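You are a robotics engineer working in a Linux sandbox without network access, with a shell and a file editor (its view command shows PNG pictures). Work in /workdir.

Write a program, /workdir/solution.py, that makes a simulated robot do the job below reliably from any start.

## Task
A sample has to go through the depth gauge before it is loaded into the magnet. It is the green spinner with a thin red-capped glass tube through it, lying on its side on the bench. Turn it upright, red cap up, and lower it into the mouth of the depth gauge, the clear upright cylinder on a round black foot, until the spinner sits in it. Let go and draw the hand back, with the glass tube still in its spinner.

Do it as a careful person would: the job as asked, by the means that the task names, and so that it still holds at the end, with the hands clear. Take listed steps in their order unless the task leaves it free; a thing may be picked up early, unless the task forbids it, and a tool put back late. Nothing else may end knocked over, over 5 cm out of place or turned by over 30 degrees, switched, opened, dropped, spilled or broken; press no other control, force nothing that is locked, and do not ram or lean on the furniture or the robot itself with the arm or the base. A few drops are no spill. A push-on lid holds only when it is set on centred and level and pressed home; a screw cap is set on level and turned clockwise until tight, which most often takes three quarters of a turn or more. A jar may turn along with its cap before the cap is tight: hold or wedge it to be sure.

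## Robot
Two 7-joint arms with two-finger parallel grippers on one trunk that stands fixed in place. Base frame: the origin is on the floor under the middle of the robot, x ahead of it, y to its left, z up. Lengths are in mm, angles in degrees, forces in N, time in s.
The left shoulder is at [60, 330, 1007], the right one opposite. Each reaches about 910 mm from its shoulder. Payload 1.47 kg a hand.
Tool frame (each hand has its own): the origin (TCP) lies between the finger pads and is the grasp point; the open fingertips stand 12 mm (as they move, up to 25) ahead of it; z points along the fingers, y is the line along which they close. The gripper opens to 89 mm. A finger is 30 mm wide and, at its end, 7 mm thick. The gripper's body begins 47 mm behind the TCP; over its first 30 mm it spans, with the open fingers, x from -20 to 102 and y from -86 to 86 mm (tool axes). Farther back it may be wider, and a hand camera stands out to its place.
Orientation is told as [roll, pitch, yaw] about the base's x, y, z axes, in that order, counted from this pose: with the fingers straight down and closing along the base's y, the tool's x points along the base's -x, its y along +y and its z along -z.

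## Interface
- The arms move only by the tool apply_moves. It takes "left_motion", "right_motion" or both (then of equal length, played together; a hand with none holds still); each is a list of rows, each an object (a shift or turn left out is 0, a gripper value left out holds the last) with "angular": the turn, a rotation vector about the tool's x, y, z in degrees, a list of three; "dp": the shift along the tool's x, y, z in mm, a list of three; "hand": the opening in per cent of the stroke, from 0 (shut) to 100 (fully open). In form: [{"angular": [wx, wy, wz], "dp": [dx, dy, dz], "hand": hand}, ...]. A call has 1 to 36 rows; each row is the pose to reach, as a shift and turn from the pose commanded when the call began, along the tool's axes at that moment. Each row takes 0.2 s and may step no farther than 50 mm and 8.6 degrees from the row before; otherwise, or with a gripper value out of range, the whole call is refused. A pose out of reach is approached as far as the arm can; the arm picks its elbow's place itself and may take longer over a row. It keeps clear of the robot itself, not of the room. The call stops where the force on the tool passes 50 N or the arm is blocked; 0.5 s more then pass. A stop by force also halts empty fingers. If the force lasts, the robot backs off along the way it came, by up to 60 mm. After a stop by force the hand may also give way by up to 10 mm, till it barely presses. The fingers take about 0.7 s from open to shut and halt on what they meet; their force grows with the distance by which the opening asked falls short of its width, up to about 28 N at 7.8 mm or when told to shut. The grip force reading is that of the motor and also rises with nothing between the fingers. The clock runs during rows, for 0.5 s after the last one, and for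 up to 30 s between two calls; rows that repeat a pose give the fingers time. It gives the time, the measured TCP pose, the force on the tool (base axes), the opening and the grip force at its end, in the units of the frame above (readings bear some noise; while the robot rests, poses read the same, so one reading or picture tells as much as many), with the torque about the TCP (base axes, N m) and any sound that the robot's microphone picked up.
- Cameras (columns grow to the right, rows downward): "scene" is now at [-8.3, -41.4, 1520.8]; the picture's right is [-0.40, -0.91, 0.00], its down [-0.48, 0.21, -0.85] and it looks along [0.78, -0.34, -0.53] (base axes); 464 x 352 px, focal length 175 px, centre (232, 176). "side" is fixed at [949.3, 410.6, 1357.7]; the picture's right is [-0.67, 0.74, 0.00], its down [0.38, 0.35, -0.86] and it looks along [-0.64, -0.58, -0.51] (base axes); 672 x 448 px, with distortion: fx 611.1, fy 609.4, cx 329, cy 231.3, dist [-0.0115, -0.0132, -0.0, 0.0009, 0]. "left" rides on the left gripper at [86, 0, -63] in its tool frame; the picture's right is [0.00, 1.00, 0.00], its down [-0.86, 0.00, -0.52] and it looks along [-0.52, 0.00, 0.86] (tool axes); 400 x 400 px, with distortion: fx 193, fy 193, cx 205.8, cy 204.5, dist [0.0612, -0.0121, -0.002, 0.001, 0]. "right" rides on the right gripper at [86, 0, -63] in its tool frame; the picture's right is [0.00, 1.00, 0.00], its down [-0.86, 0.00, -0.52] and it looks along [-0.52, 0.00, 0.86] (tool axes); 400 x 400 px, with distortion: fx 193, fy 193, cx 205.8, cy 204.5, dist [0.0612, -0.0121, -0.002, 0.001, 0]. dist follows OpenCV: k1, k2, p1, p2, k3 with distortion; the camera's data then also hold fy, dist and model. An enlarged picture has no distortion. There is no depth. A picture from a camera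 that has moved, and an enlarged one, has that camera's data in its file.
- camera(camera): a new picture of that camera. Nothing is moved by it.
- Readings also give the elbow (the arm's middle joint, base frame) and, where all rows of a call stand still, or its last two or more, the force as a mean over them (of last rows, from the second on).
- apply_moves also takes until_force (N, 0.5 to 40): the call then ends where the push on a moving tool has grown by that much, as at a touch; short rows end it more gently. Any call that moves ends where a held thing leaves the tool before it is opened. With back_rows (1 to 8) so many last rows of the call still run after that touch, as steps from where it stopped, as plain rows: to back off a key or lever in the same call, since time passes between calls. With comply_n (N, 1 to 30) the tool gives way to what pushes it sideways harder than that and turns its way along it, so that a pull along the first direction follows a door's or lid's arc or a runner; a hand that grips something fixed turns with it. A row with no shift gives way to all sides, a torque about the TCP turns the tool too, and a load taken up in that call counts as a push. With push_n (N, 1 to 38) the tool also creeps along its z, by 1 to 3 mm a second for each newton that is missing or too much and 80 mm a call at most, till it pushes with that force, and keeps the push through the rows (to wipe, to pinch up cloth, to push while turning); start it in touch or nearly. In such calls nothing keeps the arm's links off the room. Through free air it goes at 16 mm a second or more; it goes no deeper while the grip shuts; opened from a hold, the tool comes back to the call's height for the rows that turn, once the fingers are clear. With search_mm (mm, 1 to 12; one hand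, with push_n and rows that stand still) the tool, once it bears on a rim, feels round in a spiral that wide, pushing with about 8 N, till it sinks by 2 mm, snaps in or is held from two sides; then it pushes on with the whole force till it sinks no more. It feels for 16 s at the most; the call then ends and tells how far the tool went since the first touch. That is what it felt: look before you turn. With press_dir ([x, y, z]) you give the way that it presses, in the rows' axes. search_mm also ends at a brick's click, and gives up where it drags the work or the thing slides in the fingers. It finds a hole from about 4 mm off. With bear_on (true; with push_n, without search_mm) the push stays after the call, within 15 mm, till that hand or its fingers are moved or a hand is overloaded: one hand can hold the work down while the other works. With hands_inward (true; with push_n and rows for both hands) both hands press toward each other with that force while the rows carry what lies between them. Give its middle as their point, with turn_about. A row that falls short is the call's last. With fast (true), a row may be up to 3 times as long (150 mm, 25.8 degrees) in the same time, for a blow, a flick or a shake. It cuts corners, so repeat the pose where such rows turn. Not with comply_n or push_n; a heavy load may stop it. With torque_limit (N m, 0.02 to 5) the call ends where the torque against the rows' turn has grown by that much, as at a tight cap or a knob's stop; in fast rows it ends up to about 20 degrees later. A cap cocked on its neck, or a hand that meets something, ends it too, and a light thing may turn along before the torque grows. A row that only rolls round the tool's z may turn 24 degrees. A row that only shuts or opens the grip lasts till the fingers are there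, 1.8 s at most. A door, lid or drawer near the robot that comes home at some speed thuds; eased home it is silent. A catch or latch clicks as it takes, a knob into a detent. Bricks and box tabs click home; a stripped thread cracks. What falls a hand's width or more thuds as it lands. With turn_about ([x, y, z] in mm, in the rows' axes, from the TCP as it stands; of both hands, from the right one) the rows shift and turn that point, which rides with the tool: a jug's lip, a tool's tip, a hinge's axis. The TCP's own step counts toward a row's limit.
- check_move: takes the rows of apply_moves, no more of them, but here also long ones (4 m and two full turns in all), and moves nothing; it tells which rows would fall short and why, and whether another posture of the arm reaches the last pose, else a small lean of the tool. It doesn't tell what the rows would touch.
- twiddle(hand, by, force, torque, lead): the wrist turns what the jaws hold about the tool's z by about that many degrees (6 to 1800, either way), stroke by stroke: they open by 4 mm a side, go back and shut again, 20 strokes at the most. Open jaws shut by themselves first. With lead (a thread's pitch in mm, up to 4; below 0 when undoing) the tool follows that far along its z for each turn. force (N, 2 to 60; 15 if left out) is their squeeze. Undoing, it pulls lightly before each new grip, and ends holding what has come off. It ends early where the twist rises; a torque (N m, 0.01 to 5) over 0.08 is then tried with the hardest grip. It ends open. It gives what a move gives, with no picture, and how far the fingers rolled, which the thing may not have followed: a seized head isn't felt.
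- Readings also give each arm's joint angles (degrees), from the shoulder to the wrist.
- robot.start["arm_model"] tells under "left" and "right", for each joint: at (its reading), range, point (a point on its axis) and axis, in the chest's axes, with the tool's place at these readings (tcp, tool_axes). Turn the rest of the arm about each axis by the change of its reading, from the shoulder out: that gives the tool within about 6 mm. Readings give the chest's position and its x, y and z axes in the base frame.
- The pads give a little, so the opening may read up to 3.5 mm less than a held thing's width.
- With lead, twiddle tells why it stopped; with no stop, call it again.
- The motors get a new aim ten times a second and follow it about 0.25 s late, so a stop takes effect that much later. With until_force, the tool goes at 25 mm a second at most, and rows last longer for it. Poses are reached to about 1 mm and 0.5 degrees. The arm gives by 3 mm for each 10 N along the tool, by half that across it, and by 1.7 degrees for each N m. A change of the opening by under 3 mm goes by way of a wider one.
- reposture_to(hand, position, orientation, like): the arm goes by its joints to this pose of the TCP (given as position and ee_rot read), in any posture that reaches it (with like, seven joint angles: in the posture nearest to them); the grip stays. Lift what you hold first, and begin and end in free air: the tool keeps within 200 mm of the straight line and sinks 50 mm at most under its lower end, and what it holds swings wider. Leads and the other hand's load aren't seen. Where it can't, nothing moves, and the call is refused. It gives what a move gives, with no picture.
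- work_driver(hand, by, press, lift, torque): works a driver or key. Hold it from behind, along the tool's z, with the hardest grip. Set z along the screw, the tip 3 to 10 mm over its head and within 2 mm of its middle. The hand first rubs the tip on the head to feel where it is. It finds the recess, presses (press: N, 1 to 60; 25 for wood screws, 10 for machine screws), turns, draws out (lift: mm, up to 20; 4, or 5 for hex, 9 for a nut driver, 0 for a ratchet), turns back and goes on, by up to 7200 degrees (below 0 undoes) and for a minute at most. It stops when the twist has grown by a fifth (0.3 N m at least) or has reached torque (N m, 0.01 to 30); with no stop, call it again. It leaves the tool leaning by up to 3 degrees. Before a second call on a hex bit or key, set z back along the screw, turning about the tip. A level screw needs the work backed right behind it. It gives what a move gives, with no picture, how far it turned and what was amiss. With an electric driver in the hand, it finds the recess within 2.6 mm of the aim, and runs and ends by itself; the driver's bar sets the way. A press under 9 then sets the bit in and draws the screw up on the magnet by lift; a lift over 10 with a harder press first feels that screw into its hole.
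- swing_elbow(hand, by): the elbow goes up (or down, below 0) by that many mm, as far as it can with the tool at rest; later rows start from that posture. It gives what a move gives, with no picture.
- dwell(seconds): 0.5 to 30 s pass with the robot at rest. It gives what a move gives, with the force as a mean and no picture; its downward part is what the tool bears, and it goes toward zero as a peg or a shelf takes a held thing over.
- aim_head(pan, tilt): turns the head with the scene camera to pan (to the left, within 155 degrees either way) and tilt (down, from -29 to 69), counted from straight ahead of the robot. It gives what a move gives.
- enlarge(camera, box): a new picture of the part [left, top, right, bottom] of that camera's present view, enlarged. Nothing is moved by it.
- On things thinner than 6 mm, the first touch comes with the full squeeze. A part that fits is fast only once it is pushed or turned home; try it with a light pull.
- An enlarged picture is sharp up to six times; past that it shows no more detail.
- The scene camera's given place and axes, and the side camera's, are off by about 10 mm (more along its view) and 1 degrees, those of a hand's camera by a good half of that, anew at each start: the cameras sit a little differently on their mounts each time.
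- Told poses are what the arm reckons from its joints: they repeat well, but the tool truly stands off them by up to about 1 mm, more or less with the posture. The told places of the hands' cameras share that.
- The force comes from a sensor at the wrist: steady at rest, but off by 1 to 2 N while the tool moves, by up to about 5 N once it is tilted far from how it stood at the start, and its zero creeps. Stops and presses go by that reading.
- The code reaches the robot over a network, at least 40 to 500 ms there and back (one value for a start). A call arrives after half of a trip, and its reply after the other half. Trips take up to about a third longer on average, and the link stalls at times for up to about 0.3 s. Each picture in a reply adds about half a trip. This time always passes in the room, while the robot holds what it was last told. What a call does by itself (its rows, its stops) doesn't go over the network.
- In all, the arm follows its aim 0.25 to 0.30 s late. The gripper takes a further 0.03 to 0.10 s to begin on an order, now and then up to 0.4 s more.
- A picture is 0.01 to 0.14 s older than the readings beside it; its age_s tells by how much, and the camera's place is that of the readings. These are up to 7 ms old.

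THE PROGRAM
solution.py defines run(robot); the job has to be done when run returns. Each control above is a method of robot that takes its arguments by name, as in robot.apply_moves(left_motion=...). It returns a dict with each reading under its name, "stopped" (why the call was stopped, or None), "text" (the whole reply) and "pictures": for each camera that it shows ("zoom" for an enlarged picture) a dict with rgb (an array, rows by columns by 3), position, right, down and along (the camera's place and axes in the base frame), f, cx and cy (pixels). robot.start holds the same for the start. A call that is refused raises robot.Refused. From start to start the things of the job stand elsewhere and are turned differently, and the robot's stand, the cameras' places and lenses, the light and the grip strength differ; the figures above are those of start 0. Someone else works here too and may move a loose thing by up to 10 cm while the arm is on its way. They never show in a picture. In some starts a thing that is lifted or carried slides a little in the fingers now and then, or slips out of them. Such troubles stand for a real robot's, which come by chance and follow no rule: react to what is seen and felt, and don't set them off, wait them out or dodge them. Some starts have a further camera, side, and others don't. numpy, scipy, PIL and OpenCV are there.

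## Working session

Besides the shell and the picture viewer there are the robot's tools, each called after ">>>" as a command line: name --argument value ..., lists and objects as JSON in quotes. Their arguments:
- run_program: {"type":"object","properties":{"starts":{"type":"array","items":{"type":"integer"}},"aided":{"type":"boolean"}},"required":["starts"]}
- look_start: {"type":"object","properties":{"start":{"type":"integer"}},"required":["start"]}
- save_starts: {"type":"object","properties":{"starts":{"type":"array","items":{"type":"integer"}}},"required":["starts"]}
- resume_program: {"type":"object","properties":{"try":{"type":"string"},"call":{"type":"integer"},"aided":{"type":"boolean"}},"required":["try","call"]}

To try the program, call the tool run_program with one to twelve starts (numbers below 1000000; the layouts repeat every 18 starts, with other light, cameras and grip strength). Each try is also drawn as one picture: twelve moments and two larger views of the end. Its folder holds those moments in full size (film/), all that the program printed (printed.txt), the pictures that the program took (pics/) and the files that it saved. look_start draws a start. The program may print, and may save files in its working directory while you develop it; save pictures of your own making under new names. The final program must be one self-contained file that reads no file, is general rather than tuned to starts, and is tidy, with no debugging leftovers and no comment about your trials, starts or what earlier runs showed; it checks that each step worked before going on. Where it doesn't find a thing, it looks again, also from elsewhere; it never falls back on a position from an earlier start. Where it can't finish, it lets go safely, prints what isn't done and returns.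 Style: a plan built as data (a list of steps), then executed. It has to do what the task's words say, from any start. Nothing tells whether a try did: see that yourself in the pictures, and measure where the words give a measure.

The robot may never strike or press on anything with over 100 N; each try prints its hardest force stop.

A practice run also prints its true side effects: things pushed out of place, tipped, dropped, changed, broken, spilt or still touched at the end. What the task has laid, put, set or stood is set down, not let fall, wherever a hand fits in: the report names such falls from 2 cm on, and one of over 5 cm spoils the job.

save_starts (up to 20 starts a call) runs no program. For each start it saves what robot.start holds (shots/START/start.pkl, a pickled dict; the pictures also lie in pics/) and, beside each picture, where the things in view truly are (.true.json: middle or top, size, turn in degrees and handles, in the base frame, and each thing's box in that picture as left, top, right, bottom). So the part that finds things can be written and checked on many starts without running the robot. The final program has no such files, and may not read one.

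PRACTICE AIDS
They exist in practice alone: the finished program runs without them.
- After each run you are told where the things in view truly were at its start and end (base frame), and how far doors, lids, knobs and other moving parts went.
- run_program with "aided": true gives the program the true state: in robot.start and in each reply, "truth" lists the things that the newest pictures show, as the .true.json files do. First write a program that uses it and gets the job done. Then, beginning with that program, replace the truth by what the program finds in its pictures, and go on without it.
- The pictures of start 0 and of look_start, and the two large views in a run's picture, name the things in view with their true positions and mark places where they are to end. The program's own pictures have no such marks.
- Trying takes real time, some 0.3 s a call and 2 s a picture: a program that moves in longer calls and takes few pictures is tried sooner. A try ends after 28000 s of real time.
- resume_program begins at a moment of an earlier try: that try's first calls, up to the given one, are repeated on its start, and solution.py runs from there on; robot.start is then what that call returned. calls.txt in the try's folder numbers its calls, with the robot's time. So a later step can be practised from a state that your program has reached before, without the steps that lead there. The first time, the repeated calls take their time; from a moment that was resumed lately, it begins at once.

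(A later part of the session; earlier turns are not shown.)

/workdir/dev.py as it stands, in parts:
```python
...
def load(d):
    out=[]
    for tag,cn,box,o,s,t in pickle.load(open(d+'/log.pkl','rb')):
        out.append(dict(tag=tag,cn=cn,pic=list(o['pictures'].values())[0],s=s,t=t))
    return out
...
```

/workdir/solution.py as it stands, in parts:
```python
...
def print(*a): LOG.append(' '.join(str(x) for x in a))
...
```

```bash
cd /workdir && cat lib1.py && cat solution.py && cat dev.py && cat t2.py && cat showlog.py mont.py
```

```text
import numpy as np, cv2, pickle, time
from scipy.spatial.transform import Rotation as Rot
R0=np.diag([-1.,1.,-1.]); RD=np.diag([1.,-1.,-1.]); UP=np.array([0,0,1.])
SH={'left':np.array([60,330,1007.]),'right':np.array([60,-330,1007.])}
def unit(v):
    v=np.asarray(v,float); return v/np.linalg.norm(v)
def rot_of(rpy): return Rot.from_euler('xyz',rpy,degrees=True).as_matrix()@R0
def att(psi,phi,rho=0): return Rot.from_euler('ZXY',[psi,rho,-phi],degrees=True).as_matrix()@RD
def angles(R,h,p):
    psi,rho,phi=Rot.from_matrix(R@RD).as_euler('ZXY',degrees=True)
    d=p-SH[h]; out=np.degrees(np.arctan2(d[1],d[0]))
    return np.array([out+(psi-out+180)%360-180,-phi,rho])
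class B:
    def __init__(s,robot): s.r=robot; s.s=robot.start; s.log=[]; s.truth={}; s.note(s.s); s.cmd={h:s.pose(h) for h in SH}
    def note(s,o):
        t=o.get('truth')
        if t is None: return
        if isinstance(t,dict): t=t['things']
        for x in t:
            if 'centre' in x:
                if x['name']=='tube cap' and x['centre'][1]>300: continue
                s.truth[x['name']]=np.array(x['centre'])
            elif x['name']=='depth gauge': s.truth['goal']=np.array(x['top'])
    def pose(s,h): return np.array(s.s[h+'_position']),rot_of(s.s[h+'_ee_rot'])
    def call(s,name,**k):
        o=getattr(s.r,name)(**k)
        if 'left_position' in o: s.s=o
        s.note(o)
        return o
    def rows(s,h,p,R,step=40,turn=8,pivot=(0,0,0)):
        p0,Ra=s.cmd[h]; p=np.array(p,float); pivot=np.array(pivot,float)
        if R is None: R=Ra
        a0=angles(Ra,h,p0); a1=angles(R,h,p)
        for n in range(1,200):
            Rs=[att(*(a0+(a1-a0)*i/n)) for i in range(n+1)]
            Ps=[p0+Ra@pivot+(p+R@pivot-p0-Ra@pivot)*i/n-Rs[i]@pivot for i in range(n+1)]
            if all(np.linalg.norm(Ps[i+1]-Ps[i])<=step and np.degrees(Rot.from_matrix(Rs[i].T@Rs[i+1]).magnitude())<=turn for i in range(n)): break
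        return list(zip(Ps,Rs))
    def go(s,h,p,R=None,hand=None,step=40,turn=8,pivot=(0,0,0),**k):
        path=s.rows(h,p,R,step,turn,pivot)
        for i in range(0,len(path)-1,36):
            p0,Ra=path[i]
            rows=[{'dp':list(Ra.T@(q-p0)),'angular':list(Rot.from_matrix(Ra.T@Q).as_rotvec(degrees=True))} for q,Q in path[i+1:i+37]]
            if hand is not None:
                for r in rows: r['hand']=hand
            o=s.call('apply_moves',**{h+'_motion':rows},**k)
            if o['stopped']: break
        p1,R1=s.pose(h); s.cmd[h]=path[-1]
        if o['stopped']:
            a,b_=path[0][0],path[-1][0]; d=unit(b_-a+1e-9); s.cmd[h]=(a+d*((p1-a)@d),path[-1][1]) if np.allclose(path[0][1],path[-1][1],atol=1e-3) else (p1,R1)
        print('go',h,np.round(p,1),'err',np.round(p1-p,1),np.round(Rot.from_matrix(R1@path[-1][1].T).as_rotvec(degrees=True),2),o[h+'_joint angles'],o['time_s'],'F',o[h+'_contact_force'],'gap',o[h+'_finger_gap'],o[h+'_gripper_force'],[l for l in o['text'].split('\n') if not l.startswith(('left','right','chest','head','time'))])
        return o
    def cam(s,c,tag=''):
        o=s.call('camera',camera=c); s.log.append((tag,c,None,o,{k:v for k,v in s.s.items() if k!='pictures'},dict(s.truth))); return o['pictures'][c]
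    def zoom(s,c,box,tag=''):
        o=s.call('enlarge',camera=c,box=[int(b) for b in box]); s.log.append((tag,c,box,o,{k:v for k,v in s.s.items() if k!='pictures'},dict(s.truth))); return o['pictures']['zoom']
    def zoomon(s,cn,c,pts,m,tag):
        u=np.array([proj(c,P) for P in pts]); d=min((P-c['position'])@c['along'] for P in pts)
        if d<10: return
        mm=m*c['f']/d; H,W=c['rgb'].shape[:2]
        lo=np.maximum(u.min(0)-mm,0); hi=np.minimum(u.max(0)+mm,[W,H])
        if (hi-lo).min()<15: return
        return s.zoom(cn,[*lo,*hi],tag)
    def save(s): pickle.dump(s.log,open('log.pkl','wb'))
def proj(c,P):
    d=np.asarray(P,float)-c['position']; z=d@c['along']
    x=np.array([d@c['right'],d@c['down']])/z
    if 'dist' in c:
        r=min(x@x,2.5); x=x*(1+c['dist'][0]*r+c['dist'][1]*r*r)
    return np.array([c['cx'],c['cy']])+c['f']*x
import numpy as np, cv2, pickle, time
from scipy.spatial.transform import Rotation as Rot
R0=np.diag([-1.,1.,-1.]); RD=np.diag([1.,-1.,-1.]); UP=np.array([0,0,1.])
SH={'left':np.array([60,330,1007.]),'right':np.array([60,-330,1007.])}
def unit(v):
    v=np.asarray(v,float); return v/np.linalg.norm(v)
def rot_of(rpy): return Rot.from_euler('xyz',rpy,degrees=True).as_matrix()@R0
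def att(psi,phi,rho=0): return Rot.from_euler('ZXY',[psi,rho,-phi],degrees=True).as_matrix()@RD
def angles(R,h,p):
    psi,rho,phi=Rot.from_matrix(R@RD).as_euler('ZXY',degrees=True)
    d=p-SH[h]; out=np.degrees(np.arctan2(d[1],d[0]))
    return np.array([out+(psi-out+180)%360-180,-phi,rho])
class B:
    def __init__(s,robot): s.r=robot; s.s=robot.start; s.log=[]; s.truth={}; s.note(s.s); s.cmd={h:s.pose(h) for h in SH}
    def note(s,o):
        t=o.get('truth')
        if t is None: return
        if isinstance(t,dict): t=t['things']
        for x in t:
            if 'centre' in x:
                if x['name']=='tube cap' and x['centre'][1]>300: continue
                s.truth[x['name']]=np.array(x['centre'])
            elif x['name']=='depth gauge': s.truth['goal']=np.array(x['top'])
    def pose(s,h): return np.array(s.s[h+'_position']),rot_of(s.s[h+'_ee_rot'])
    def call(s,name,**k):
        o=getattr(s.r,name)(**k)
        if 'left_position' in o: s.s=o
        s.note(o)
        return o
    def rows(s,h,p,R,step=40,turn=8,pivot=(0,0,0)):
        p0,Ra=s.cmd[h]; p=np.array(p,float); pivot=np.array(pivot,float)
        if R is None: R=Ra
        a0=angles(Ra,h,p0); a1=angles(R,h,p)
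        for n in range(1,200):
            Rs=[att(*(a0+(a1-a0)*i/n)) for i in range(n+1)]
            Ps=[p0+Ra@pivot+(p+R@pivot-p0-Ra@pivot)*i/n-Rs[i]@pivot for i in range(n+1)]
            if all(np.linalg.norm(Ps[i+1]-Ps[i])<=step and np.degrees(Rot.from_matrix(Rs[i].T@Rs[i+1]).magnitude())<=turn for i in range(n)): break
        return list(zip(Ps,Rs))
    def go(s,h,p,R=None,hand=None,step=40,turn=8,pivot=(0,0,0),**k):
        path=s.rows(h,p,R,step,turn,pivot)
        for i in range(0,len(path)-1,36):
            p0,Ra=path[i]
            rows=[{'dp':list(Ra.T@(q-p0)),'angular':list(Rot.from_matrix(Ra.T@Q).as_rotvec(degrees=True))} for q,Q in path[i+1:i+37]]
            if hand is not None:
                for r in rows: r['hand']=hand
            o=s.call('apply_moves',**{h+'_motion':rows},**k)
            if o['stopped']: break
        p1,R1=s.pose(h); s.cmd[h]=path[-1]
        if o['stopped']:
            a,b_=path[0][0],path[-1][0]; d=unit(b_-a+1e-9); s.cmd[h]=(a+d*((p1-a)@d),path[-1][1]) if np.allclose(path[0][1],path[-1][1],atol=1e-3) else (p1,R1)
        print('go',h,np.round(p,1),'err',np.round(p1-p,1),np.round(Rot.from_matrix(R1@path[-1][1].T).as_rotvec(degrees=True),2),o[h+'_joint angles'],o['time_s'],'F',o[h+'_contact_force'],'gap',o[h+'_finger_gap'],o[h+'_gripper_force'],[l for l in o['text'].split('\n') if not l.startswith(('left','right','chest','head','time'))])
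        return o
    def cam(s,c,tag=''):
        o=s.call('camera',camera=c); s.log.append((tag,c,None,o,{k:v for k,v in s.s.items() if k!='pictures'},dict(s.truth))); return o['pictures'][c]
    def zoom(s,c,box,tag=''):
        o=s.call('enlarge',camera=c,box=[int(b) for b in box]); s.log.append((tag,c,box,o,{k:v for k,v in s.s.items() if k!='pictures'},dict(s.truth))); return o['pictures']['zoom']
    def zoomon(s,cn,c,pts,m,tag):
        u=np.array([proj(c,P) for P in pts]); d=min((P-c['position'])@c['along'] for P in pts)
        if d<10: return
        mm=m*c['f']/d; H,W=c['rgb'].shape[:2]
        lo=np.maximum(u.min(0)-mm,0); hi=np.minimum(u.max(0)+mm,[W,H])
        if (hi-lo).min()<15: return
        return s.zoom(cn,[*lo,*hi],tag)
    def save(s): pickle.dump(s.log,open('log.pkl','wb'))
def proj(c,P):
    d=np.asarray(P,float)-c['position']; z=d@c['along']
    x=np.array([d@c['right'],d@c['down']])/z
    if 'dist' in c:
        r=min(x@x,2.5); x=x*(1+c['dist'][0]*r+c['dist'][1]*r*r)
    return np.array([c['cx'],c['cy']])+c['f']*x
import builtins
LOG=[]
def print(*a): LOG.append(' '.join(str(x) for x in a))
def stretch(h,p,R):
    F=p-247*R[:,2]-SH[h]; a=F@R[:,2]; return np.hypot(np.linalg.norm(F-a*R[:,2])-76,a)
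def run(robot):
    b=B(robot)
    oc=b.call
    def call(name,**k):
        old=dict(b.truth); o=oc(name,**k)
        if name not in('camera','enlarge') and 'loaded spinner' in old and 'tube cap' in b.truth:
            p,R=b.pose('right'); S=b.truth['loaded spinner']
            print('     truth',name,b.s['time_s'],S,b.truth['tube cap'],b.truth['goal'],'tool',(R.T@(S-p)).round(1),(R.T@(b.truth['tube cap']-p)).round(1))
        return o
    b.call=call
    try: job(b)
    finally: b.save(); open('mylog.txt','w').write('\n'.join(LOG))
def job(b):
    h='right'
    for k,sg in(('left',1),('right',-1)):
        b.go(k,[380,sg*330,1150],att(-sg*90,0))
    o=b.call('aim_head',pan=0,tilt=43)
    def cur():
        S=b.truth['loaded spinner']; G=b.truth['goal']-[0,0,81]
        a=unit(b.truth['tube cap']-b.truth['mounted red-capped tube']) if 'tube cap' in b.truth and 'mounted red-capped tube' in b.truth else unit([0.1,-1,0.08])
        return S,a,G
    def both(cn,tag,what='wsg'):
        if 'w' in what: c=b.cam(cn,tag)
        else:
            p,R=b.pose(cn); c=dict(b.r.start['pictures'][cn]); c.update(position=p+R@[86,0,-63],right=R[:,1],down=R@[-.856,0,-.517],along=R@[-.517,0,.856])
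        S,a,G=cur()
        if 's' in what: b.zoomon(cn,c,[S-40*a,S+76*a],16,tag+'_spinner')
        if 'g' in what: b.zoomon(cn,c,[G+[x,y,0] for x in(-36,36) for y in (-36,36)]+([G+[0,0,131]] if cn=='scene' else []),8,tag+'_gauge')
        return cur()
    S,a,G=both('scene','head')
    M=(S+G)/2
    def look(target,psi,phi,d):
        R=att(psi,phi); cam=target-d*(R@[-0.516,0,0.857]); p=cam-R@[86,0,-63]
        while stretch(h,p,R)>620: p=p+5*unit((SH[h]-p)*[1,1,0])
        b.go(h,p,R)
    look(M,120,20,320); S,a,G=both(h,'look1')
    b.zoom(h,[30,230,160,360],'fingerA'); b.zoom(h,[255,230,385,360],'fingerB')
    look(M,20,42,300); S,a,G=both(h,'look2')
    def grasp(S,a):
        th=np.radians(17); u=unit(UP-a*a[2]); z=-np.sin(th)*a-np.cos(th)*u; x=np.cos(th)*a-np.sin(th)*u
        R=np.column_stack([x,np.cross(z,x),z])
        p=S+16*a-R@[-15,0,24.85]
        low=(p+R@[15,0,24.85])[2]
        return p+u*(802-low),R
    for i in range(3):
        p,R=grasp(S,a); S0=S
        b.go(h,p+[0,0,150],att(angles(R,h,p)[0],0)); S,a,G=both(h,'look3')
        if np.linalg.norm(S-S0)>3: continue
        b.zoom(h,[30,230,160,360],'fingerA'); b.zoom(h,[255,230,385,360],'fingerB')
        p,R=grasp(S,a)
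        b.go(h,p-50*R[:,2],R,hand=50); S,a,G=both(h,'pre','ws')
        b.zoom(h,[135,205,275,345],'fingerC')
        if np.linalg.norm(S-S0)>3: continue
        p,R=grasp(S,a)
        b.go(h,p,R,step=10,until_force=5)
        S,a,G=cur()
        if np.linalg.norm(S-S0)<=3: break
    b.go(h,p,R,hand=16); b.call('dwell',seconds=0.5)
    b.go(h,p+[-5,0,40],R,step=10)
    S,a,G=both(h,'lift','s')
    p,R=b.pose(h); St=R.T@(S-p); St[1]=0; at=R.T@a
    d=G-SH[h]; psi=np.degrees(np.arctan2(d[1],d[0])); out=unit(d*[1,1,0])
    Rf=att(psi,73); at=Rf.T@UP; tip=St-105*at
    def lost():
        if b.s[h+'_finger_gap']<19:
            print('LOST'); b.call('dwell',seconds=3); both(h,'lost'); both('scene','lost'); return True
    if lost(): return
    b.go(h,G-110*out+[0,0,40]-Rf@tip,Rf,step=20,turn=6,pivot=tip)
    if lost(): return
    S,a,G=both(h,'upright','s')
    b.go(h,G-80*out+[0,0,146]-Rf@tip,Rf,step=20)
    if lost(): return
    b.go(h,G+[0,0,146]-Rf@tip,Rf,step=20)
    S,a,G=both(h,'over')
    if lost(): return
    p,R=b.pose(h); St=R.T@(S-p); St[1]=0; tip=St-105*at
    b.go(h,G+[0,0,146]-Rf@tip,Rf,step=20)
    if b.go(h,G+[0,0,70]-Rf@tip,Rf,step=10,until_force=3)['stopped']: return
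    S,a,G=both(h,'mouth','sg')
    b.go(h,G+[0,0,8]-Rf@tip,Rf,step=3,until_force=3)
    S,a,G=both(h,'seated','sg')
    if S[2]>925: return
    b.go(h,*b.pose(h),hand=60)
    p,R=b.pose(h); b.go(h,p-80*R[:,2],R,step=15)
    S,a,G=both(h,'end')
import pickle,glob,numpy as np,cv2
from lib1 import rot_of,unit
np.set_printoptions(precision=2,suppress=True,linewidth=200)
def load(d):
    out=[]
    for tag,cn,box,o,s,t in pickle.load(open(d+'/log.pkl','rb')):
        out.append(dict(tag=tag,cn=cn,pic=list(o['pictures'].values())[0],s=s,t=t))
    return out
RUNS=sorted(glob.glob('runs/005_*'),key=lambda d:int(d.split('start')[1]))
import types,sys
def mod(parts='ab'):
    src=''.join(open(f).read() for f in sorted(glob.glob('src/*.py')) if f[4] in parts)
    m=types.ModuleType('sol'); sys.modules['sol']=m; open('tmp/sol_dev.py','w').write(src); exec(compile(src,'tmp/sol_dev.py','exec'),m.__dict__); return m
def told(m,pic): return m.Pose(np.array(pic['position']),np.column_stack([pic['right'],pic['down'],pic['along']]))
def toolof(m,s,h='right'): return m.Pose(np.array(s[h+'_position']),rot_of(s[h+'_ee_rot']))
def draw(m,k=2,last=None):
    views,model,x,matches=last or m.fit_outline.last; ims=[]
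    for v,mt in zip(views,matches):
        v.camera,ol=model(x,v)
        im=cv2.resize(np.clip(v.rgb[...,::-1]*190,0,255).astype(np.uint8),None,fx=k,fy=k,interpolation=cv2.INTER_CUBIC)
        for (c,P,N,seen),(idx,rays) in zip(ol,mt):
            for u in v.project(P[seen&v.shows(P)]): cv2.circle(im,tuple(np.round((u+.5)*k-.5).astype(int).tolist()),1,(255,255,0),-1)
            for u in v.centre+v.f*rays[:,:2]/rays[:,2:]: cv2.circle(im,tuple(np.round((u+.5)*k-.5).astype(int).tolist()),1,(0,0,255),-1)
        ims.append(im)
    return np.hstack(ims)
def resid(m,last,x=None):
    views,model,x0,matches=last; out=[]
    for v,mt in zip(views,matches):
        cam,ol=model(x0 if x is None else x,v)
        for (c,P,N,seen),(idx,rays) in zip(ol,mt):
            out.append(v.f*np.sum(N[idx]*(rays@cam.R.T-m.unit(P[idx]-cam.p)),axis=1))
    return out
from dev import *
import time
m=mod(); MT=pickle.load(open('tmp/mounts.pkl','rb')); ims=[]
for d in RUNS:
    L=load(d); mt=m.Pose(*MT[d]); t=[e for e in L if e['tag']=='look2_gauge'][0]['t']; G=t['goal']-[0,0,81]; S=t['loaded spinner']
    for e in L:
        if e['tag'] in('head','look2'):
            pic=dict(e['pic']); t0=time.time()
            if e['cn']=='scene': v=m.View(pic,told(m,pic)); lv=np.arange(600,1001,40)
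            else:
                K=np.array([[193,0,205.3],[0,193,204],[0,0,1]]); pic['rgb']=cv2.undistort(pic['rgb'],K,pic['dist']); T=toolof(m,e['s']); v=m.View(pic,T@mt,T,88.9); lv=[800]
            gs=m.gauge_candidates(v,lv); ss=m.sample_candidates(v,800)
            print(d[-7:],e['tag'],[(g-G).round().tolist() for g in gs[:2]],[((s.middle-S).round()[:2].tolist(),round(m.bearing(s.axis))) for s in ss[:2]],len(ss),round(time.time()-t0,2))
            b=m.bare_bench(v,800,[G,S]); im=pic['rgb'][...,::-1].copy(); im[b>0]=im[b>0]*[.6,.6,1]; ims.append(cv2.resize(im,(330,330)))
cv2.imwrite('tmp/m1.png',np.vstack([np.hstack(ims[i:i+6]) for i in range(0,24,6)]))
import sys,pickle,cv2,numpy as np,re
L=pickle.load(open(sys.argv[1]+'/log.pkl','rb'))
pat=sys.argv[2]; cols=int(sys.argv[3]) if len(sys.argv)>3 else 5
ims=[]
for tag,c,box,o,*_ in L:
    if re.search(pat,tag):
        im=list(o['pictures'].values())[0]['rgb'][...,::-1].copy()
        if im.shape[1]!=400: im=cv2.resize(im,(400,im.shape[0]*400//im.shape[1]),interpolation=cv2.INTER_AREA)
        cv2.putText(im,tag+' '+c,(3,12),0,0.45,(0,255,255),1); ims.append(im)
M=np.zeros((400*((len(ims)+cols-1)//cols),400*cols,3),np.uint8)
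for k,i in enumerate(ims):
    r,c=divmod(k,cols); M[r*400:r*400+i.shape[0],c*400:c*400+400]=i
cv2.imwrite('tmp/m1.png',M)
import sys,cv2,numpy as np
def mont(files,out,cols,w=None):
    ims=[cv2.imread(f) for f in files]
    if w: ims=[cv2.resize(i,(w,int(i.shape[0]*w/i.shape[1])),interpolation=cv2.INTER_AREA if w<i.shape[1] else cv2.INTER_CUBIC) for i in ims]
    H=max(i.shape[0] for i in ims);W=max(i.shape[1] for i in ims)
    rows=(len(ims)+cols-1)//cols
    M=np.zeros((rows*H,cols*W,3),np.uint8)
    for k,i in enumerate(ims):
        r,c=divmod(k,cols); M[r*H:r*H+i.shape[0],c*W:c*W+i.shape[1]]=i
        cv2.putText(M,files[k][-34:],(c*W+3,r*H+12),0,0.4,(0,255,255),1)
    cv2.imwrite(out,M)
if __name__=='__main__':
    mont(sys.argv[4:],sys.argv[1],int(sys.argv[2]),int(sys.argv[3]) or None)
```

```bash
cd /workdir && python showlog.py runs/005_start8 '.' 7 && ls runs/005_start8 && python -c "
import pickle
s=pickle.load(open('shots/0/start.pkl','rb'))
print({k:v for k,v in s.items() if k not in ('pictures','text')})
for k,p in s['pictures'].items(): print(k,{a:b for a,b in p.items() if a!='rgb'})
"; cat runs/005_start8/mylog.txt | cut -c1-260
```

```text
calls.txt
film
film.png
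log.pkl
mylog.txt
pics
printed.txt
solution.py
{'stopped': None, 'time_s': 0.0, 'left_position': [373.8, 117.6, 1151.7], 'left_ee_rot': [0.1, 0.1, 0.0], 'left_contact_force': [0.0, 0.0, 0.0], 'left_ft_torque': [0.0, 0.0, 0.0], 'left_finger_gap': 88.8, 'left_gripper_force': 0.1, 'left_joint angles': [54.4, -17.7, -16.0, 103.6, -4.8, 93.5, -141.1], 'left_elbow': [48.1, 371.9, 1301.9], 'right_position': [368.6, -131.8, 1117.5], 'right_ee_rot': [0.1, 0.0, 0.0], 'right_contact_force': [0.0, 0.0, 0.0], 'right_ft_torque': [0.0, 0.0, 0.0], 'right_finger_gap': 88.8, 'right_gripper_force': 0.0, 'right_joint angles': [58.0, -22.3, -19.6, 112.8, -7.3, 88.3, -140.0], 'right_elbow': [39.9, -394.8, 1297.0], 'chest position': [0.1, -0.1, 1007.2], 'chest axes': [[1.0, -0.0002, 0.0], [0.0002, 1.0, 0.0], [0.0, 0.0, 1.0]], 'head pan, tilt': [-23.8, 31.9], 'arm_model': {'left': {'at': [54.44, -17.65, -16.04, 103.62, -4.81, 93.47, -141.11], 'range': [[-175.0, 175.0], [-116.0, 118.0], [-175.0, 175.0], [-3.0, 181.0], [-175.0, 175.0], [-95.0, 178.0], [-175.0, 175.0]], 'point': [[60.0, 330.0, 0.0], [60.0, 330.0, 0.0], [8.3, 402.3, 279.2], [48.1, 371.6, 294.5], [315.0, 165.1, 391.8], [315.0, 165.1, 391.8], [374.0, 117.6, 294.6]], 'axis': [[0.0, 0.0, -1.0], [0.8135, 0.5816, 0.0], [0.1764, -0.2467, -0.9529], [0.6287, 0.7731, -0.0838], [-0.7776, 0.626, -0.0589], [0.6271, 0.779, -0.0001], [0.0013, -0.0009, 1.0]], 'slides': [False, False, False, False, False, False, False], 'tcp': [373.8, 117.7, 144.9], 'tool_axes': [[-1.0, -0.001, 0.0013], [-0.001, 1.0, 0.0009], [-0.0013, 0.0009, -1.0]]}, 'right': {'at': [58.03, -22.33, -19.57, 112.76, -7.29, 88.34, -139.97], 'range': [[-175.0, 175.0], [-116.0, 118.0], [-175.0, 175.0], [-3.0, 181.0], [-175.0, 175.0], [-95.0, 178.0], [-175.0, 175.0]], 'point': [[60.0,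 -330.0, 0.0], [60.0, -330.0, 0.0], [1.1, -424.4, 271.0], [40.2, -394.9, 289.8], [310.3, -180.9, 357.2], [310.3, -180.9, 357.2], [368.6, -131.9, 260.3]], 'axis': [[0.0, 0.0, 1.0], [-0.8484, 0.5294, 0.0], [-0.2011, -0.3223, 0.925], [-0.6353, 0.7617, 0.1273], [0.7653, 0.643, -0.0277], [-0.6433, 0.7656, 0.0004], [0.0006, 0.0011, -1.0]], 'slides': [False, False, False, False, False, False, False], 'tcp': [368.7, -131.7, 110.5], 'tool_axes': [[-1.0, 0.0, -0.0006], [0.0, 1.0, 0.0011], [0.0006, 0.0011, -1.0]]}}}
scene {'position': array([  -8.3,  -41.4, 1520.8]), 'right': array([-0.4037, -0.9149,  0.    ]), 'down': array([-0.4831,  0.2132, -0.8492]), 'along': array([ 0.7769, -0.3428, -0.5281]), 'f': 175.1, 'cx': 232.0, 'cy': 176.0, 'age_s': 0.038}
right {'position': array([ 282.7, -132.6, 1179.8]), 'right': array([-4.e-04,  1.e+00, -0.e+00]), 'down': array([8.562e-01, 4.000e-04, 5.167e-01]), 'along': array([ 5.167e-01,  3.000e-04, -8.562e-01]), 'f': 193.0, 'cx': 205.8, 'cy': 204.5, 'fy': 193.0, 'dist': array([ 0.0612, -0.0121, -0.002 ,  0.001 ,  0.    ]), 'model': 'radial', 'age_s': 0.038}
left {'position': array([ 286.9,  117.9, 1215.1]), 'right': array([-0.0015,  1.    ,  0.    ]), 'down': array([0.857 , 0.0012, 0.5153]), 'along': array([ 5.153e-01,  8.000e-04, -8.570e-01]), 'f': 193.0, 'cx': 205.8, 'cy': 204.5, 'fy': 193.0, 'dist': array([ 0.0612, -0.0121, -0.002 ,  0.001 ,  0.    ]), 'model': 'radial', 'age_s': 0.041}
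side {'position': array([ 949.3,  410.6, 1357.7]), 'right': array([-0.6725,  0.7401,  0.    ]), 'down': array([ 0.3801,  0.3454, -0.8581]), 'along': array([-0.6351, -0.577 , -0.5136]), 'f': 611.1, 'cx': 329.0, 'cy': 231.3, 'fy': 609.4, 'dist': array([-0.0115, -0.0132, -0.    ,  0.0009,  0.    ]), 'model': 'radial', 'age_s': 0.041}
go left [ 380  330 1150] err [ 0.1 -0.4  0.3] [-0.3  0.1 -0. ] [23.9, -29.4, -16.2, 112.7, -7.6, 95.7, -81.0] 3.2 F [-0.1, -0.3, 0.0] gap 88.9 0.1 []
go right [ 380 -330 1150] err [-0.3 -0.1 -0.4] [0.3 0.2 0.1] [38.5, -32.2, -25.3, 112.5, -13.0, 97.1, -75.0] 6.6 F [-0.1, -0.2, 0.2] gap 88.9 0.0 []
     truth apply_moves 12.5 [643. -35. 811.] [ 650. -106.  817.] [747. -10. 881.] tool [-67.5  29.1 208.9] [-126.6   -0.5  181.2]
go right [ 622.1  -55.8 1031.1] err [ 0.2 -0.  -0.6] [-0.18  0.11  0.07] [32.4, 38.4, -25.8, 56.4, 34.5, 94.8, -108.4] 12.5 F [-0.1, -0.6, -0.9] gap 88.9 0.0 []
     truth apply_moves 19.0 [643. -35. 811.] [ 650. -106.  817.] [747. -10. 881.] tool [-104.6   -6.2  155.2] [-113.8   62.9  138.8]
go right [621.  -49.4 995.8] err [ 0.  -0.5  0.6] [0.04 0.12 0.07] [81.9, 14.5, -54.9, 120.7, 22.1, 10.0, -8.1] 19.0 F [0.4, 0.6, -0.4] gap 88.9 0.1 []
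     truth apply_moves 24.8 [643. -35. 811.] [ 650. -106.  817.] [747. -10. 881.] tool [-36.4  -0.9 167.8] [ 34.9  -0.7 162. ]
go right [646.7 -71.1 979.5] err [-0.4  0.1 -0.6] [-0.12  0.19 -0.11] [55.7, 49.7, -61.1, 62.4, 41.8, 88.7, 89.0] 24.8 F [-0.1, -0.4, -0.5] gap 88.9 0.1 []
     truth apply_moves 29.4 [643. -35. 811.] [ 650. -106.  817.] [747. -10. 881.] tool [-31.6  -0.9  75.8] [36.8 -0.2 54.7]
go right [647.8 -81.8 878.3] err [-0.3 -0.  -0. ] [-0.15  0.28  0.26] [55.5, 49.5, -55.7, 80.2, 53.9, 74.6, 76.8] 29.4 F [0.0, -0.2, -0.4] gap 44.1 0.1 []
     truth apply_moves 34.1 [643. -35. 811.] [ 650. -106.  817.] [747. -10. 881.] tool [-31.9  -0.6  25.5] [36.6 -0.1  4.6]
go right [646.7 -71.1 829.5] err [-0.4 -0.3 -0.3] [-0.24  0.17  0.14] [55.9, 53.6, -53.8, 81.8, 57.4, 70.2, 75.3] 34.1 F [0.2, -0.1, -0.6] gap 44.1 0.0 []
     truth apply_moves 35.7 [643. -35. 811.] [ 649. -106.  817.] [747. -10. 881.] tool [-31.6  -0.7  25.8] [36.8  0.8  4.8]
go right [646.7 -71.1 829.5] err [-0.5 -0.1 -0. ] [-0.24  0.17  0.14] [55.9, 53.6, -53.8, 81.8, 57.4, 70.2, 75.3] 35.7 F [0.0, -0.1, -0.8] gap 24.6 25.9 []
     truth dwell 37.1 [643. -35. 811.] [ 650. -106.  817.] [747. -10. 881.] tool [-31.6  -0.6  25.8] [36.8 -0.1  4.8]
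     truth apply_moves 39.0 [638. -35. 852.] [ 644. -106.  858.] [747. -10. 881.] tool [-31.7  -0.7  25.7] [36.6  0.8  4.7]
go right [641.7 -71.1 869.5] err [-0.5 -0.2  0.9] [-0.13  0.08  0.12] [57.2, 49.5, -55.5, 81.9, 54.3, 72.9, 77.2] 39.0 F [0.0, -0.3, -0.7] gap 24.6 25.8 []
     truth apply_moves 45.5 [647. -56. 945.] [ 647.  -57. 1016.] [747. -10. 881.] tool [-31.4  -0.1  25.7] [36.4  0.8  4.8]
go right [633.4 -62.9 982.8] err [-0.4  0.2 -0.3] [ 0.14 -0.16  0.22] [51.5, 25.3, -31.8, 132.6, -8.6, -49.0, 17.4] 45.5 F [0.5, 1.2, -0.3] gap 24.6 25.9 []
     truth apply_moves 48.2 [ 674.  -43. 1051.] [ 674.  -44. 1123.] [747. -10. 881.] tool [-31.5  -0.   26. ] [37.3  0.8  4.6]
go right [ 660.6  -50.3 1088.8] err [-0.8  0.6 -0.1] [ 0.1  -0.07  0.12] [50.8, 13.6, -31.1, 124.1, -13.0, -30.1, 16.7] 48.2 F [0.8, 1.7, -0.5] gap 24.6 26.3 []
     truth apply_moves 50.4 [ 747.  -10. 1051.] [ 747.  -10. 1122.] [747. -10. 881.] tool [-31.1   0.4  25.7] [36.9  0.3  5. ]
go right [ 733.1  -16.5 1088.8] err [-0.3  0.2 -0.6] [ 0.12 -0.05  0.11] [38.7, 26.8, -21.7, 103.6, -20.8, -24.3, 26.7] 50.4 F [0.6, 1.3, -0.5] gap 24.6 26.5 []
     truth apply_moves 53.2 [ 748.  -10. 1051.] [ 748.  -10. 1122.] [747. -10. 881.] tool [-31.3   0.2  25.9] [36.6  0.1  5.3]
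go right [ 733.8  -16.1 1088.2] err [-0.1 -0.4  0.3] [ 0.12 -0.05  0.11] [38.5, 26.9, -21.6, 103.4, -21.0, -24.2, 26.8] 53.2 F [0.5, 1.4, -0.4] gap 24.6 25.8 []
     truth apply_moves 57.2 [747. -10. 975.] [ 748.  -10. 1046.] [747. -10. 881.] tool [-31.3  -0.2  25.2] [36.9  0.1  5.4]
go right [ 733.8  -16.1 1012.2] err [-0.3 -0.5  0.1] [ 0.12 -0.05  0.11] [41.1, 35.4, -24.1, 105.8, -14.0, -34.0, 23.8] 57.2 F [0.7, 0.9, -1.0] gap 24.6 26.4 []
     truth apply_moves 63.7 [747. -10. 918.] [748. -10. 989.] [747. -10. 881.] tool [-31.7   0.1  25.1] [36.5  0.5  5.4]
go right [733.8 -16.1 950.2] err [-0.3 -0.1  5.4] [ 0.14 -0.16  0.12] [42.4, 43.3, -26.0, 105.2, -10.8, -40.4, 24.5] 63.7 F [0.9, 1.6, 0.4] gap 24.6 26.1 ["stopped in row 21 (right hand): the force on the tool changed by as much as was asked; the commanded pos
     truth apply_moves 66.6 [747. -10. 918.] [747. -10. 989.] [747. -10. 881.] tool [-31.6   0.1  25.2] [36.3 -0.   4.5]
go right [733.5 -16.2 955.6] err [ 0.  -0.1  0. ] [-0.04  0.09 -0.  ] [42.4, 43.3, -26.0, 105.2, -10.8, -40.4, 24.5] 66.6 F [0.7, 1.2, -0.4] gap 53.4 0.0 []
     truth apply_moves 68.7 [747. -10. 918.] [747. -10. 989.] [747. -10. 881.] tool [-3.16e+01  1.00e-01  1.06e+02] [36.4 -0.  85.3]
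go right [664.2 -48.8 978.9] err [-0.7 -0.3  0.1] [-0. -0. -0.] [47.9, 29.8, -28.9, 124.9, -9.2, -46.1, 19.0] 68.7 F [0.6, 1.1, -0.5] gap 53.4 0.2 []
```

View /workdir/tmp/m1.png

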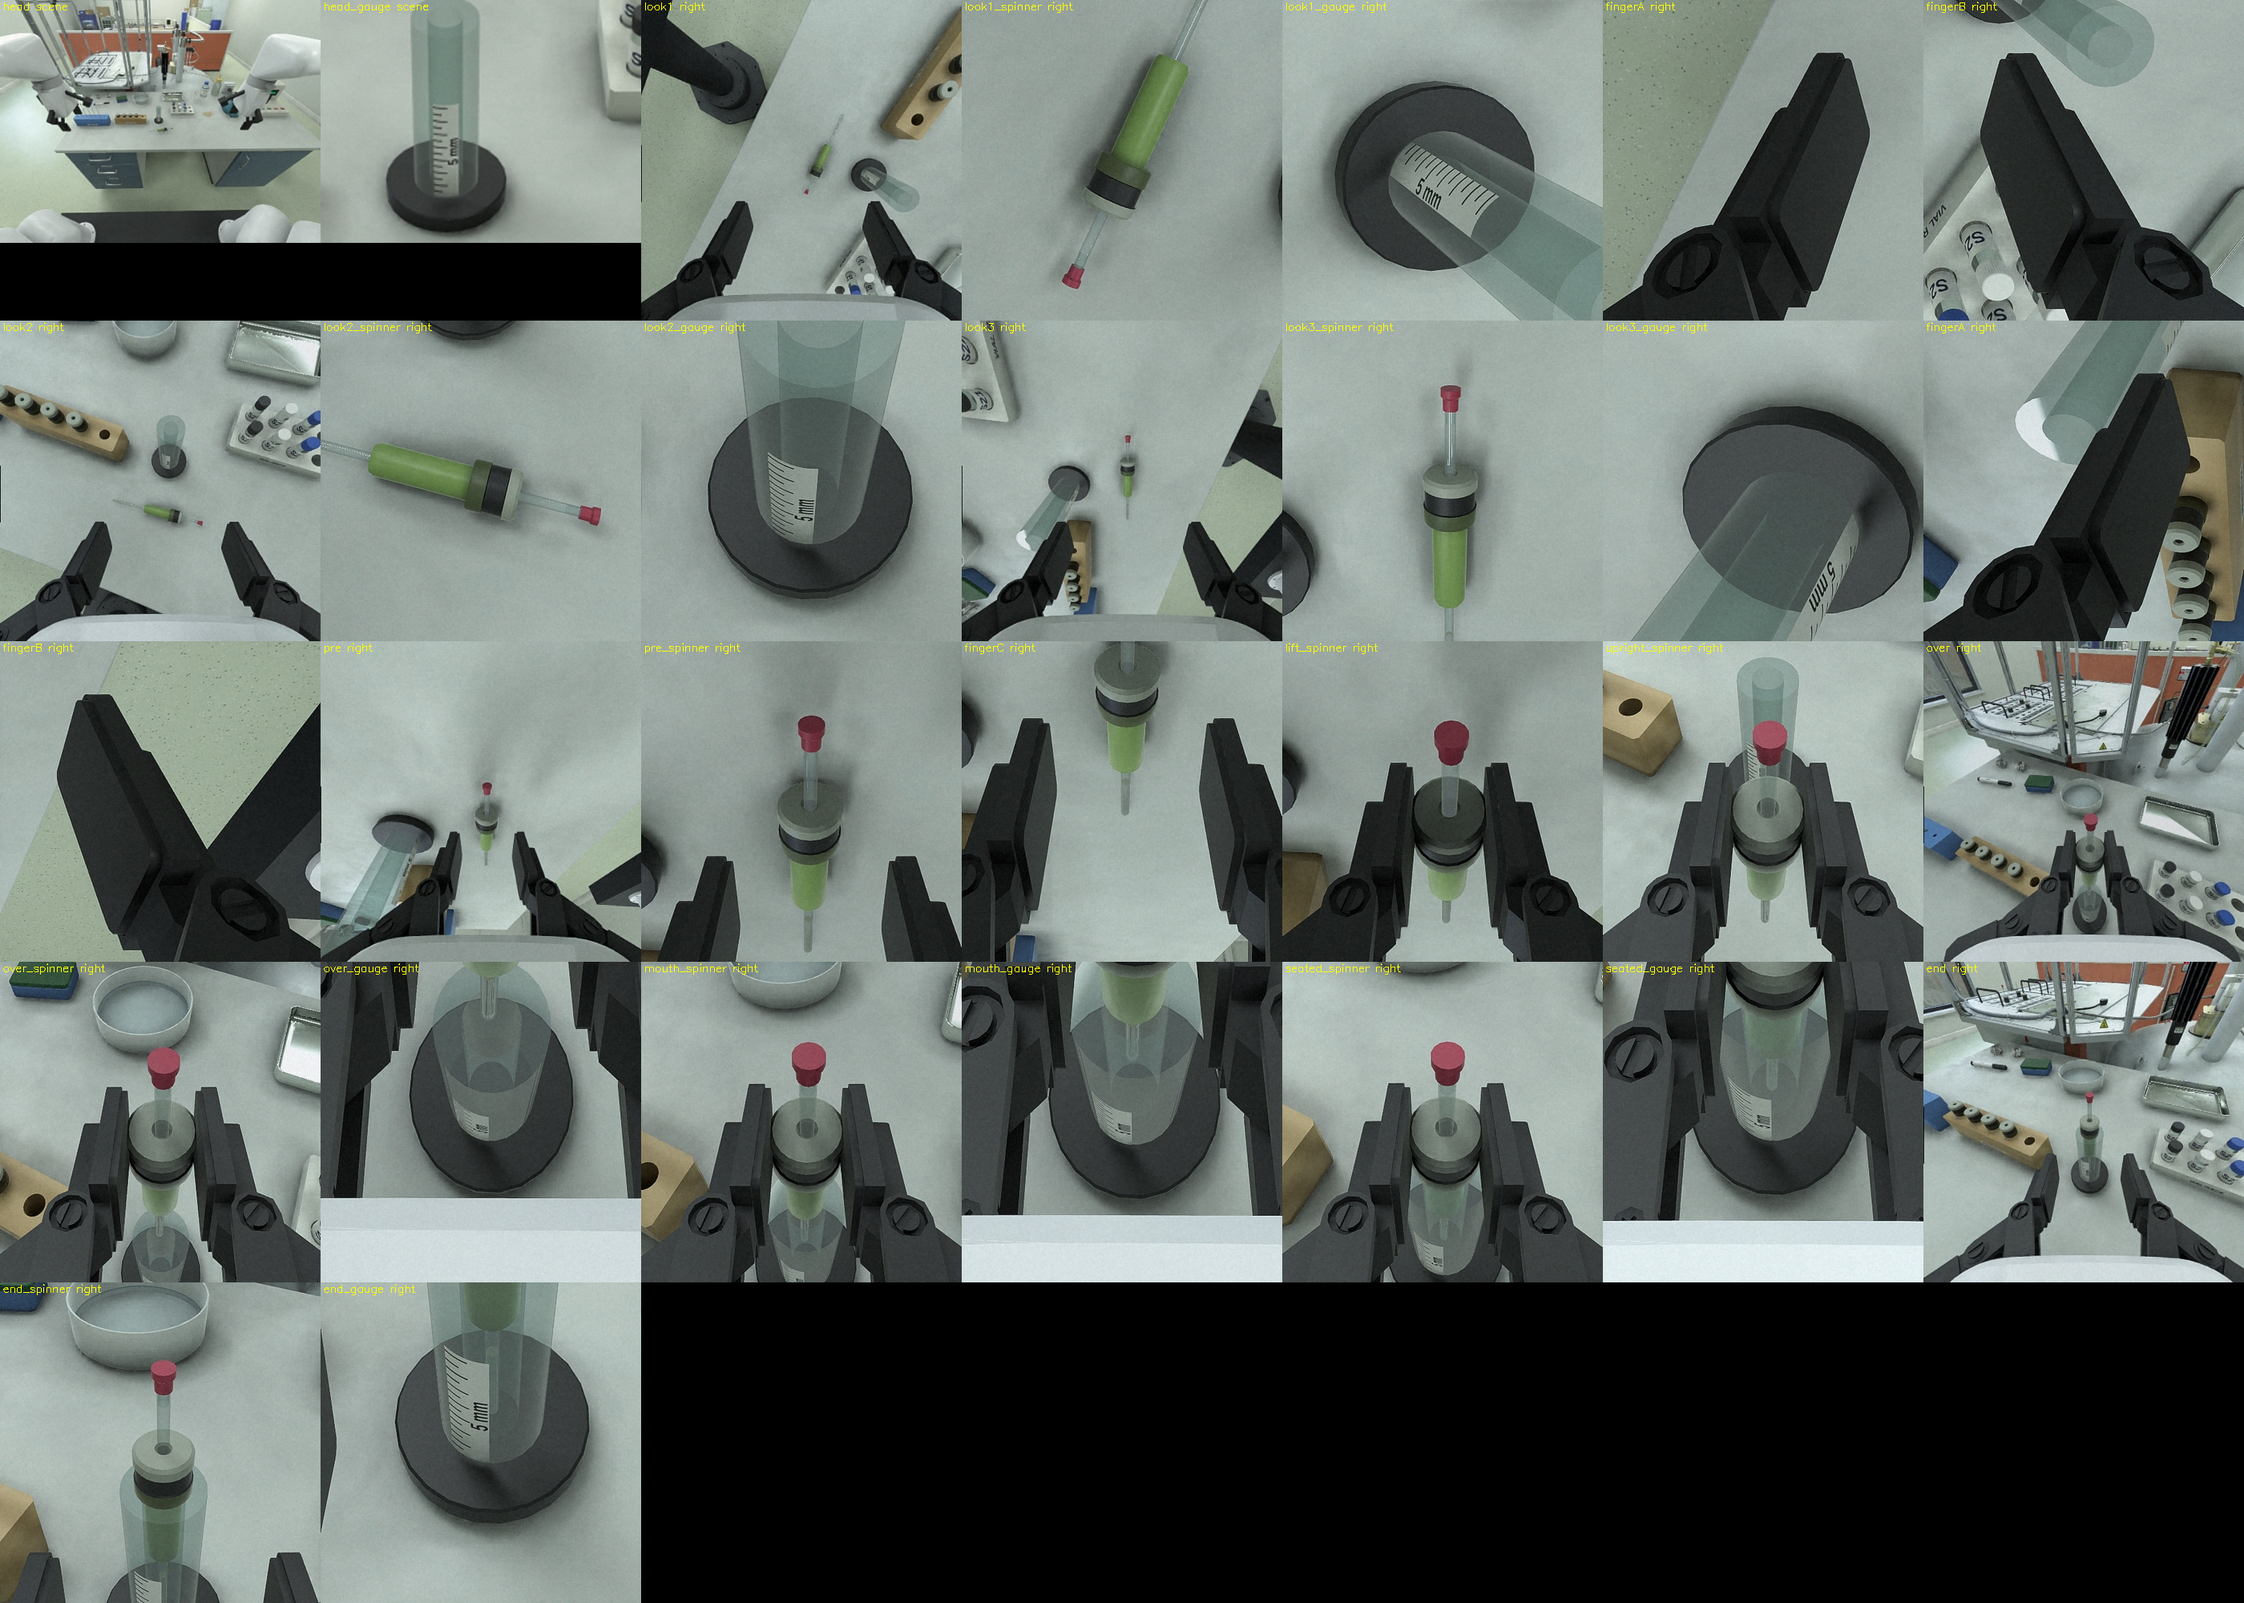

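```bash
cd /workdir && ls runs/005_start8/film && python -c "
import cv2,glob
fs=sorted(glob.glob('runs/005_start8/film/*'))
print([ (f,cv2.imread(f).shape) for f in fs][:3])
" && grep -h -o "\[\"[^]]*\]$\|\['[^]]*\]$" runs/00*/mylog.txt | sort | uniq -c | sort -rn | cut -c1-420 | head -12; cat t1.py; python mont.py tmp/m2.png 3 640 $(ls runs/005_start8/film/* | sed -n '3p;6p;7p;8p;10p;11p')
```

```text
00_0s.png
01_7s.png
02_9s.png
03_19s.png
04_25s.png
05_30s.png
06_36s.png
07_46s.png
08_51s.png
09_64s.png
10_69s.png
11_71s.png
[('runs/005_start8/film/00_0s.png', (400, 640, 3)), ('runs/005_start8/film/01_7s.png', (400, 640, 3)), ('runs/005_start8/film/02_9s.png', (400, 640, 3))]
      2 ["stopped in row 21 (right hand): the force on the tool changed by as much as was asked; the commanded pose now lies on the row's line, as far along as the tool got"]
      2 ["stopped in row 2 (right hand): the force on the tool changed by as much as was asked; the commanded pose now lies on the row's line, as far along as the tool got"]
      1 ['heard: pop']
      1 ["stopped in row 5 (right hand): the force on the tool changed by as much as was asked; the commanded pose now lies on the row's line, as far along as the tool got"]
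      1 ["stopped in row 3 (right hand): the force on the tool changed by as much as was asked; the commanded pose now lies on the row's line, as far along as the tool got"]
from dev import *
m=mod(); MT=pickle.load(open('tmp/mounts.pkl','rb')); ims=[]
for d in RUNS:
    L=load(d); F=[e for e in L if e['tag'] in('fingerA','fingerB')]; out=[]
    for pair in (F[2:4],F[:2]):
        g=toolof(m,pair[0]['s']).inverse()@told(m,pair[0]['pic'])
        mt,q=m.fit_mount([m.View(e['pic'],g) for e in pair],pair[0]['s']['right_finger_gap'],g)
        out+=[m.rotvec_of(mt.R@MT[d][1].T),round(q,2)]
    print(d[-7:],*out)
    for e in L:
        if e['cn']!='right' or '_' not in e['tag']: continue
        T=toolof(m,e['s']); gap=e['s']['right_finger_gap']; v=m.View(e['pic'],T@mt,T,gap); t=e['t']; nm,w=e['tag'].split('_')
        if w=='gauge' and nm in('over','mouth','seated','end') and d[-2:] in('t8','t9','10'):
            G=t['goal']-[0,0,81]; g,q=m.fit_gauge(v,G+[2,-2,0],5,2); print('    ',e['tag'],g-G,round(q,2),'stem-gauge',(last.at(-37)-g)[:2])
        if w=='spinner' and (nm in('pre','end') or 20<gap<30 and d[-2:] in('t8','t9','10','t1')):
            a=unit(t['tube cap']-t['mounted red-capped tube']); S=(t['loaded spinner']+t['tube cap']+t['mounted red-capped tube']-55.8*a)/3
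            s,q=m.fit_sample(v,m.Sample(S+[1,1,0],a),5,[10,10,10,10,10,1 if nm=='pre' else .01]); last=s
            h=s.moved(T.inverse())
            print('    ',e['tag'],s.middle-S,np.degrees(s.axis-a),round(s.slide,2),{k:round(x,2) for k,x in q.items()},*((h.at(-37),h.at(25)) if gap<30 else ()))
            if nm in('over','mouth','seated') and d[-2:] in('t8','t9','10'): ims.append(draw(m)[:,280:520])
cv2.imwrite('tmp/m1.png',np.hstack(ims[:8]))
```

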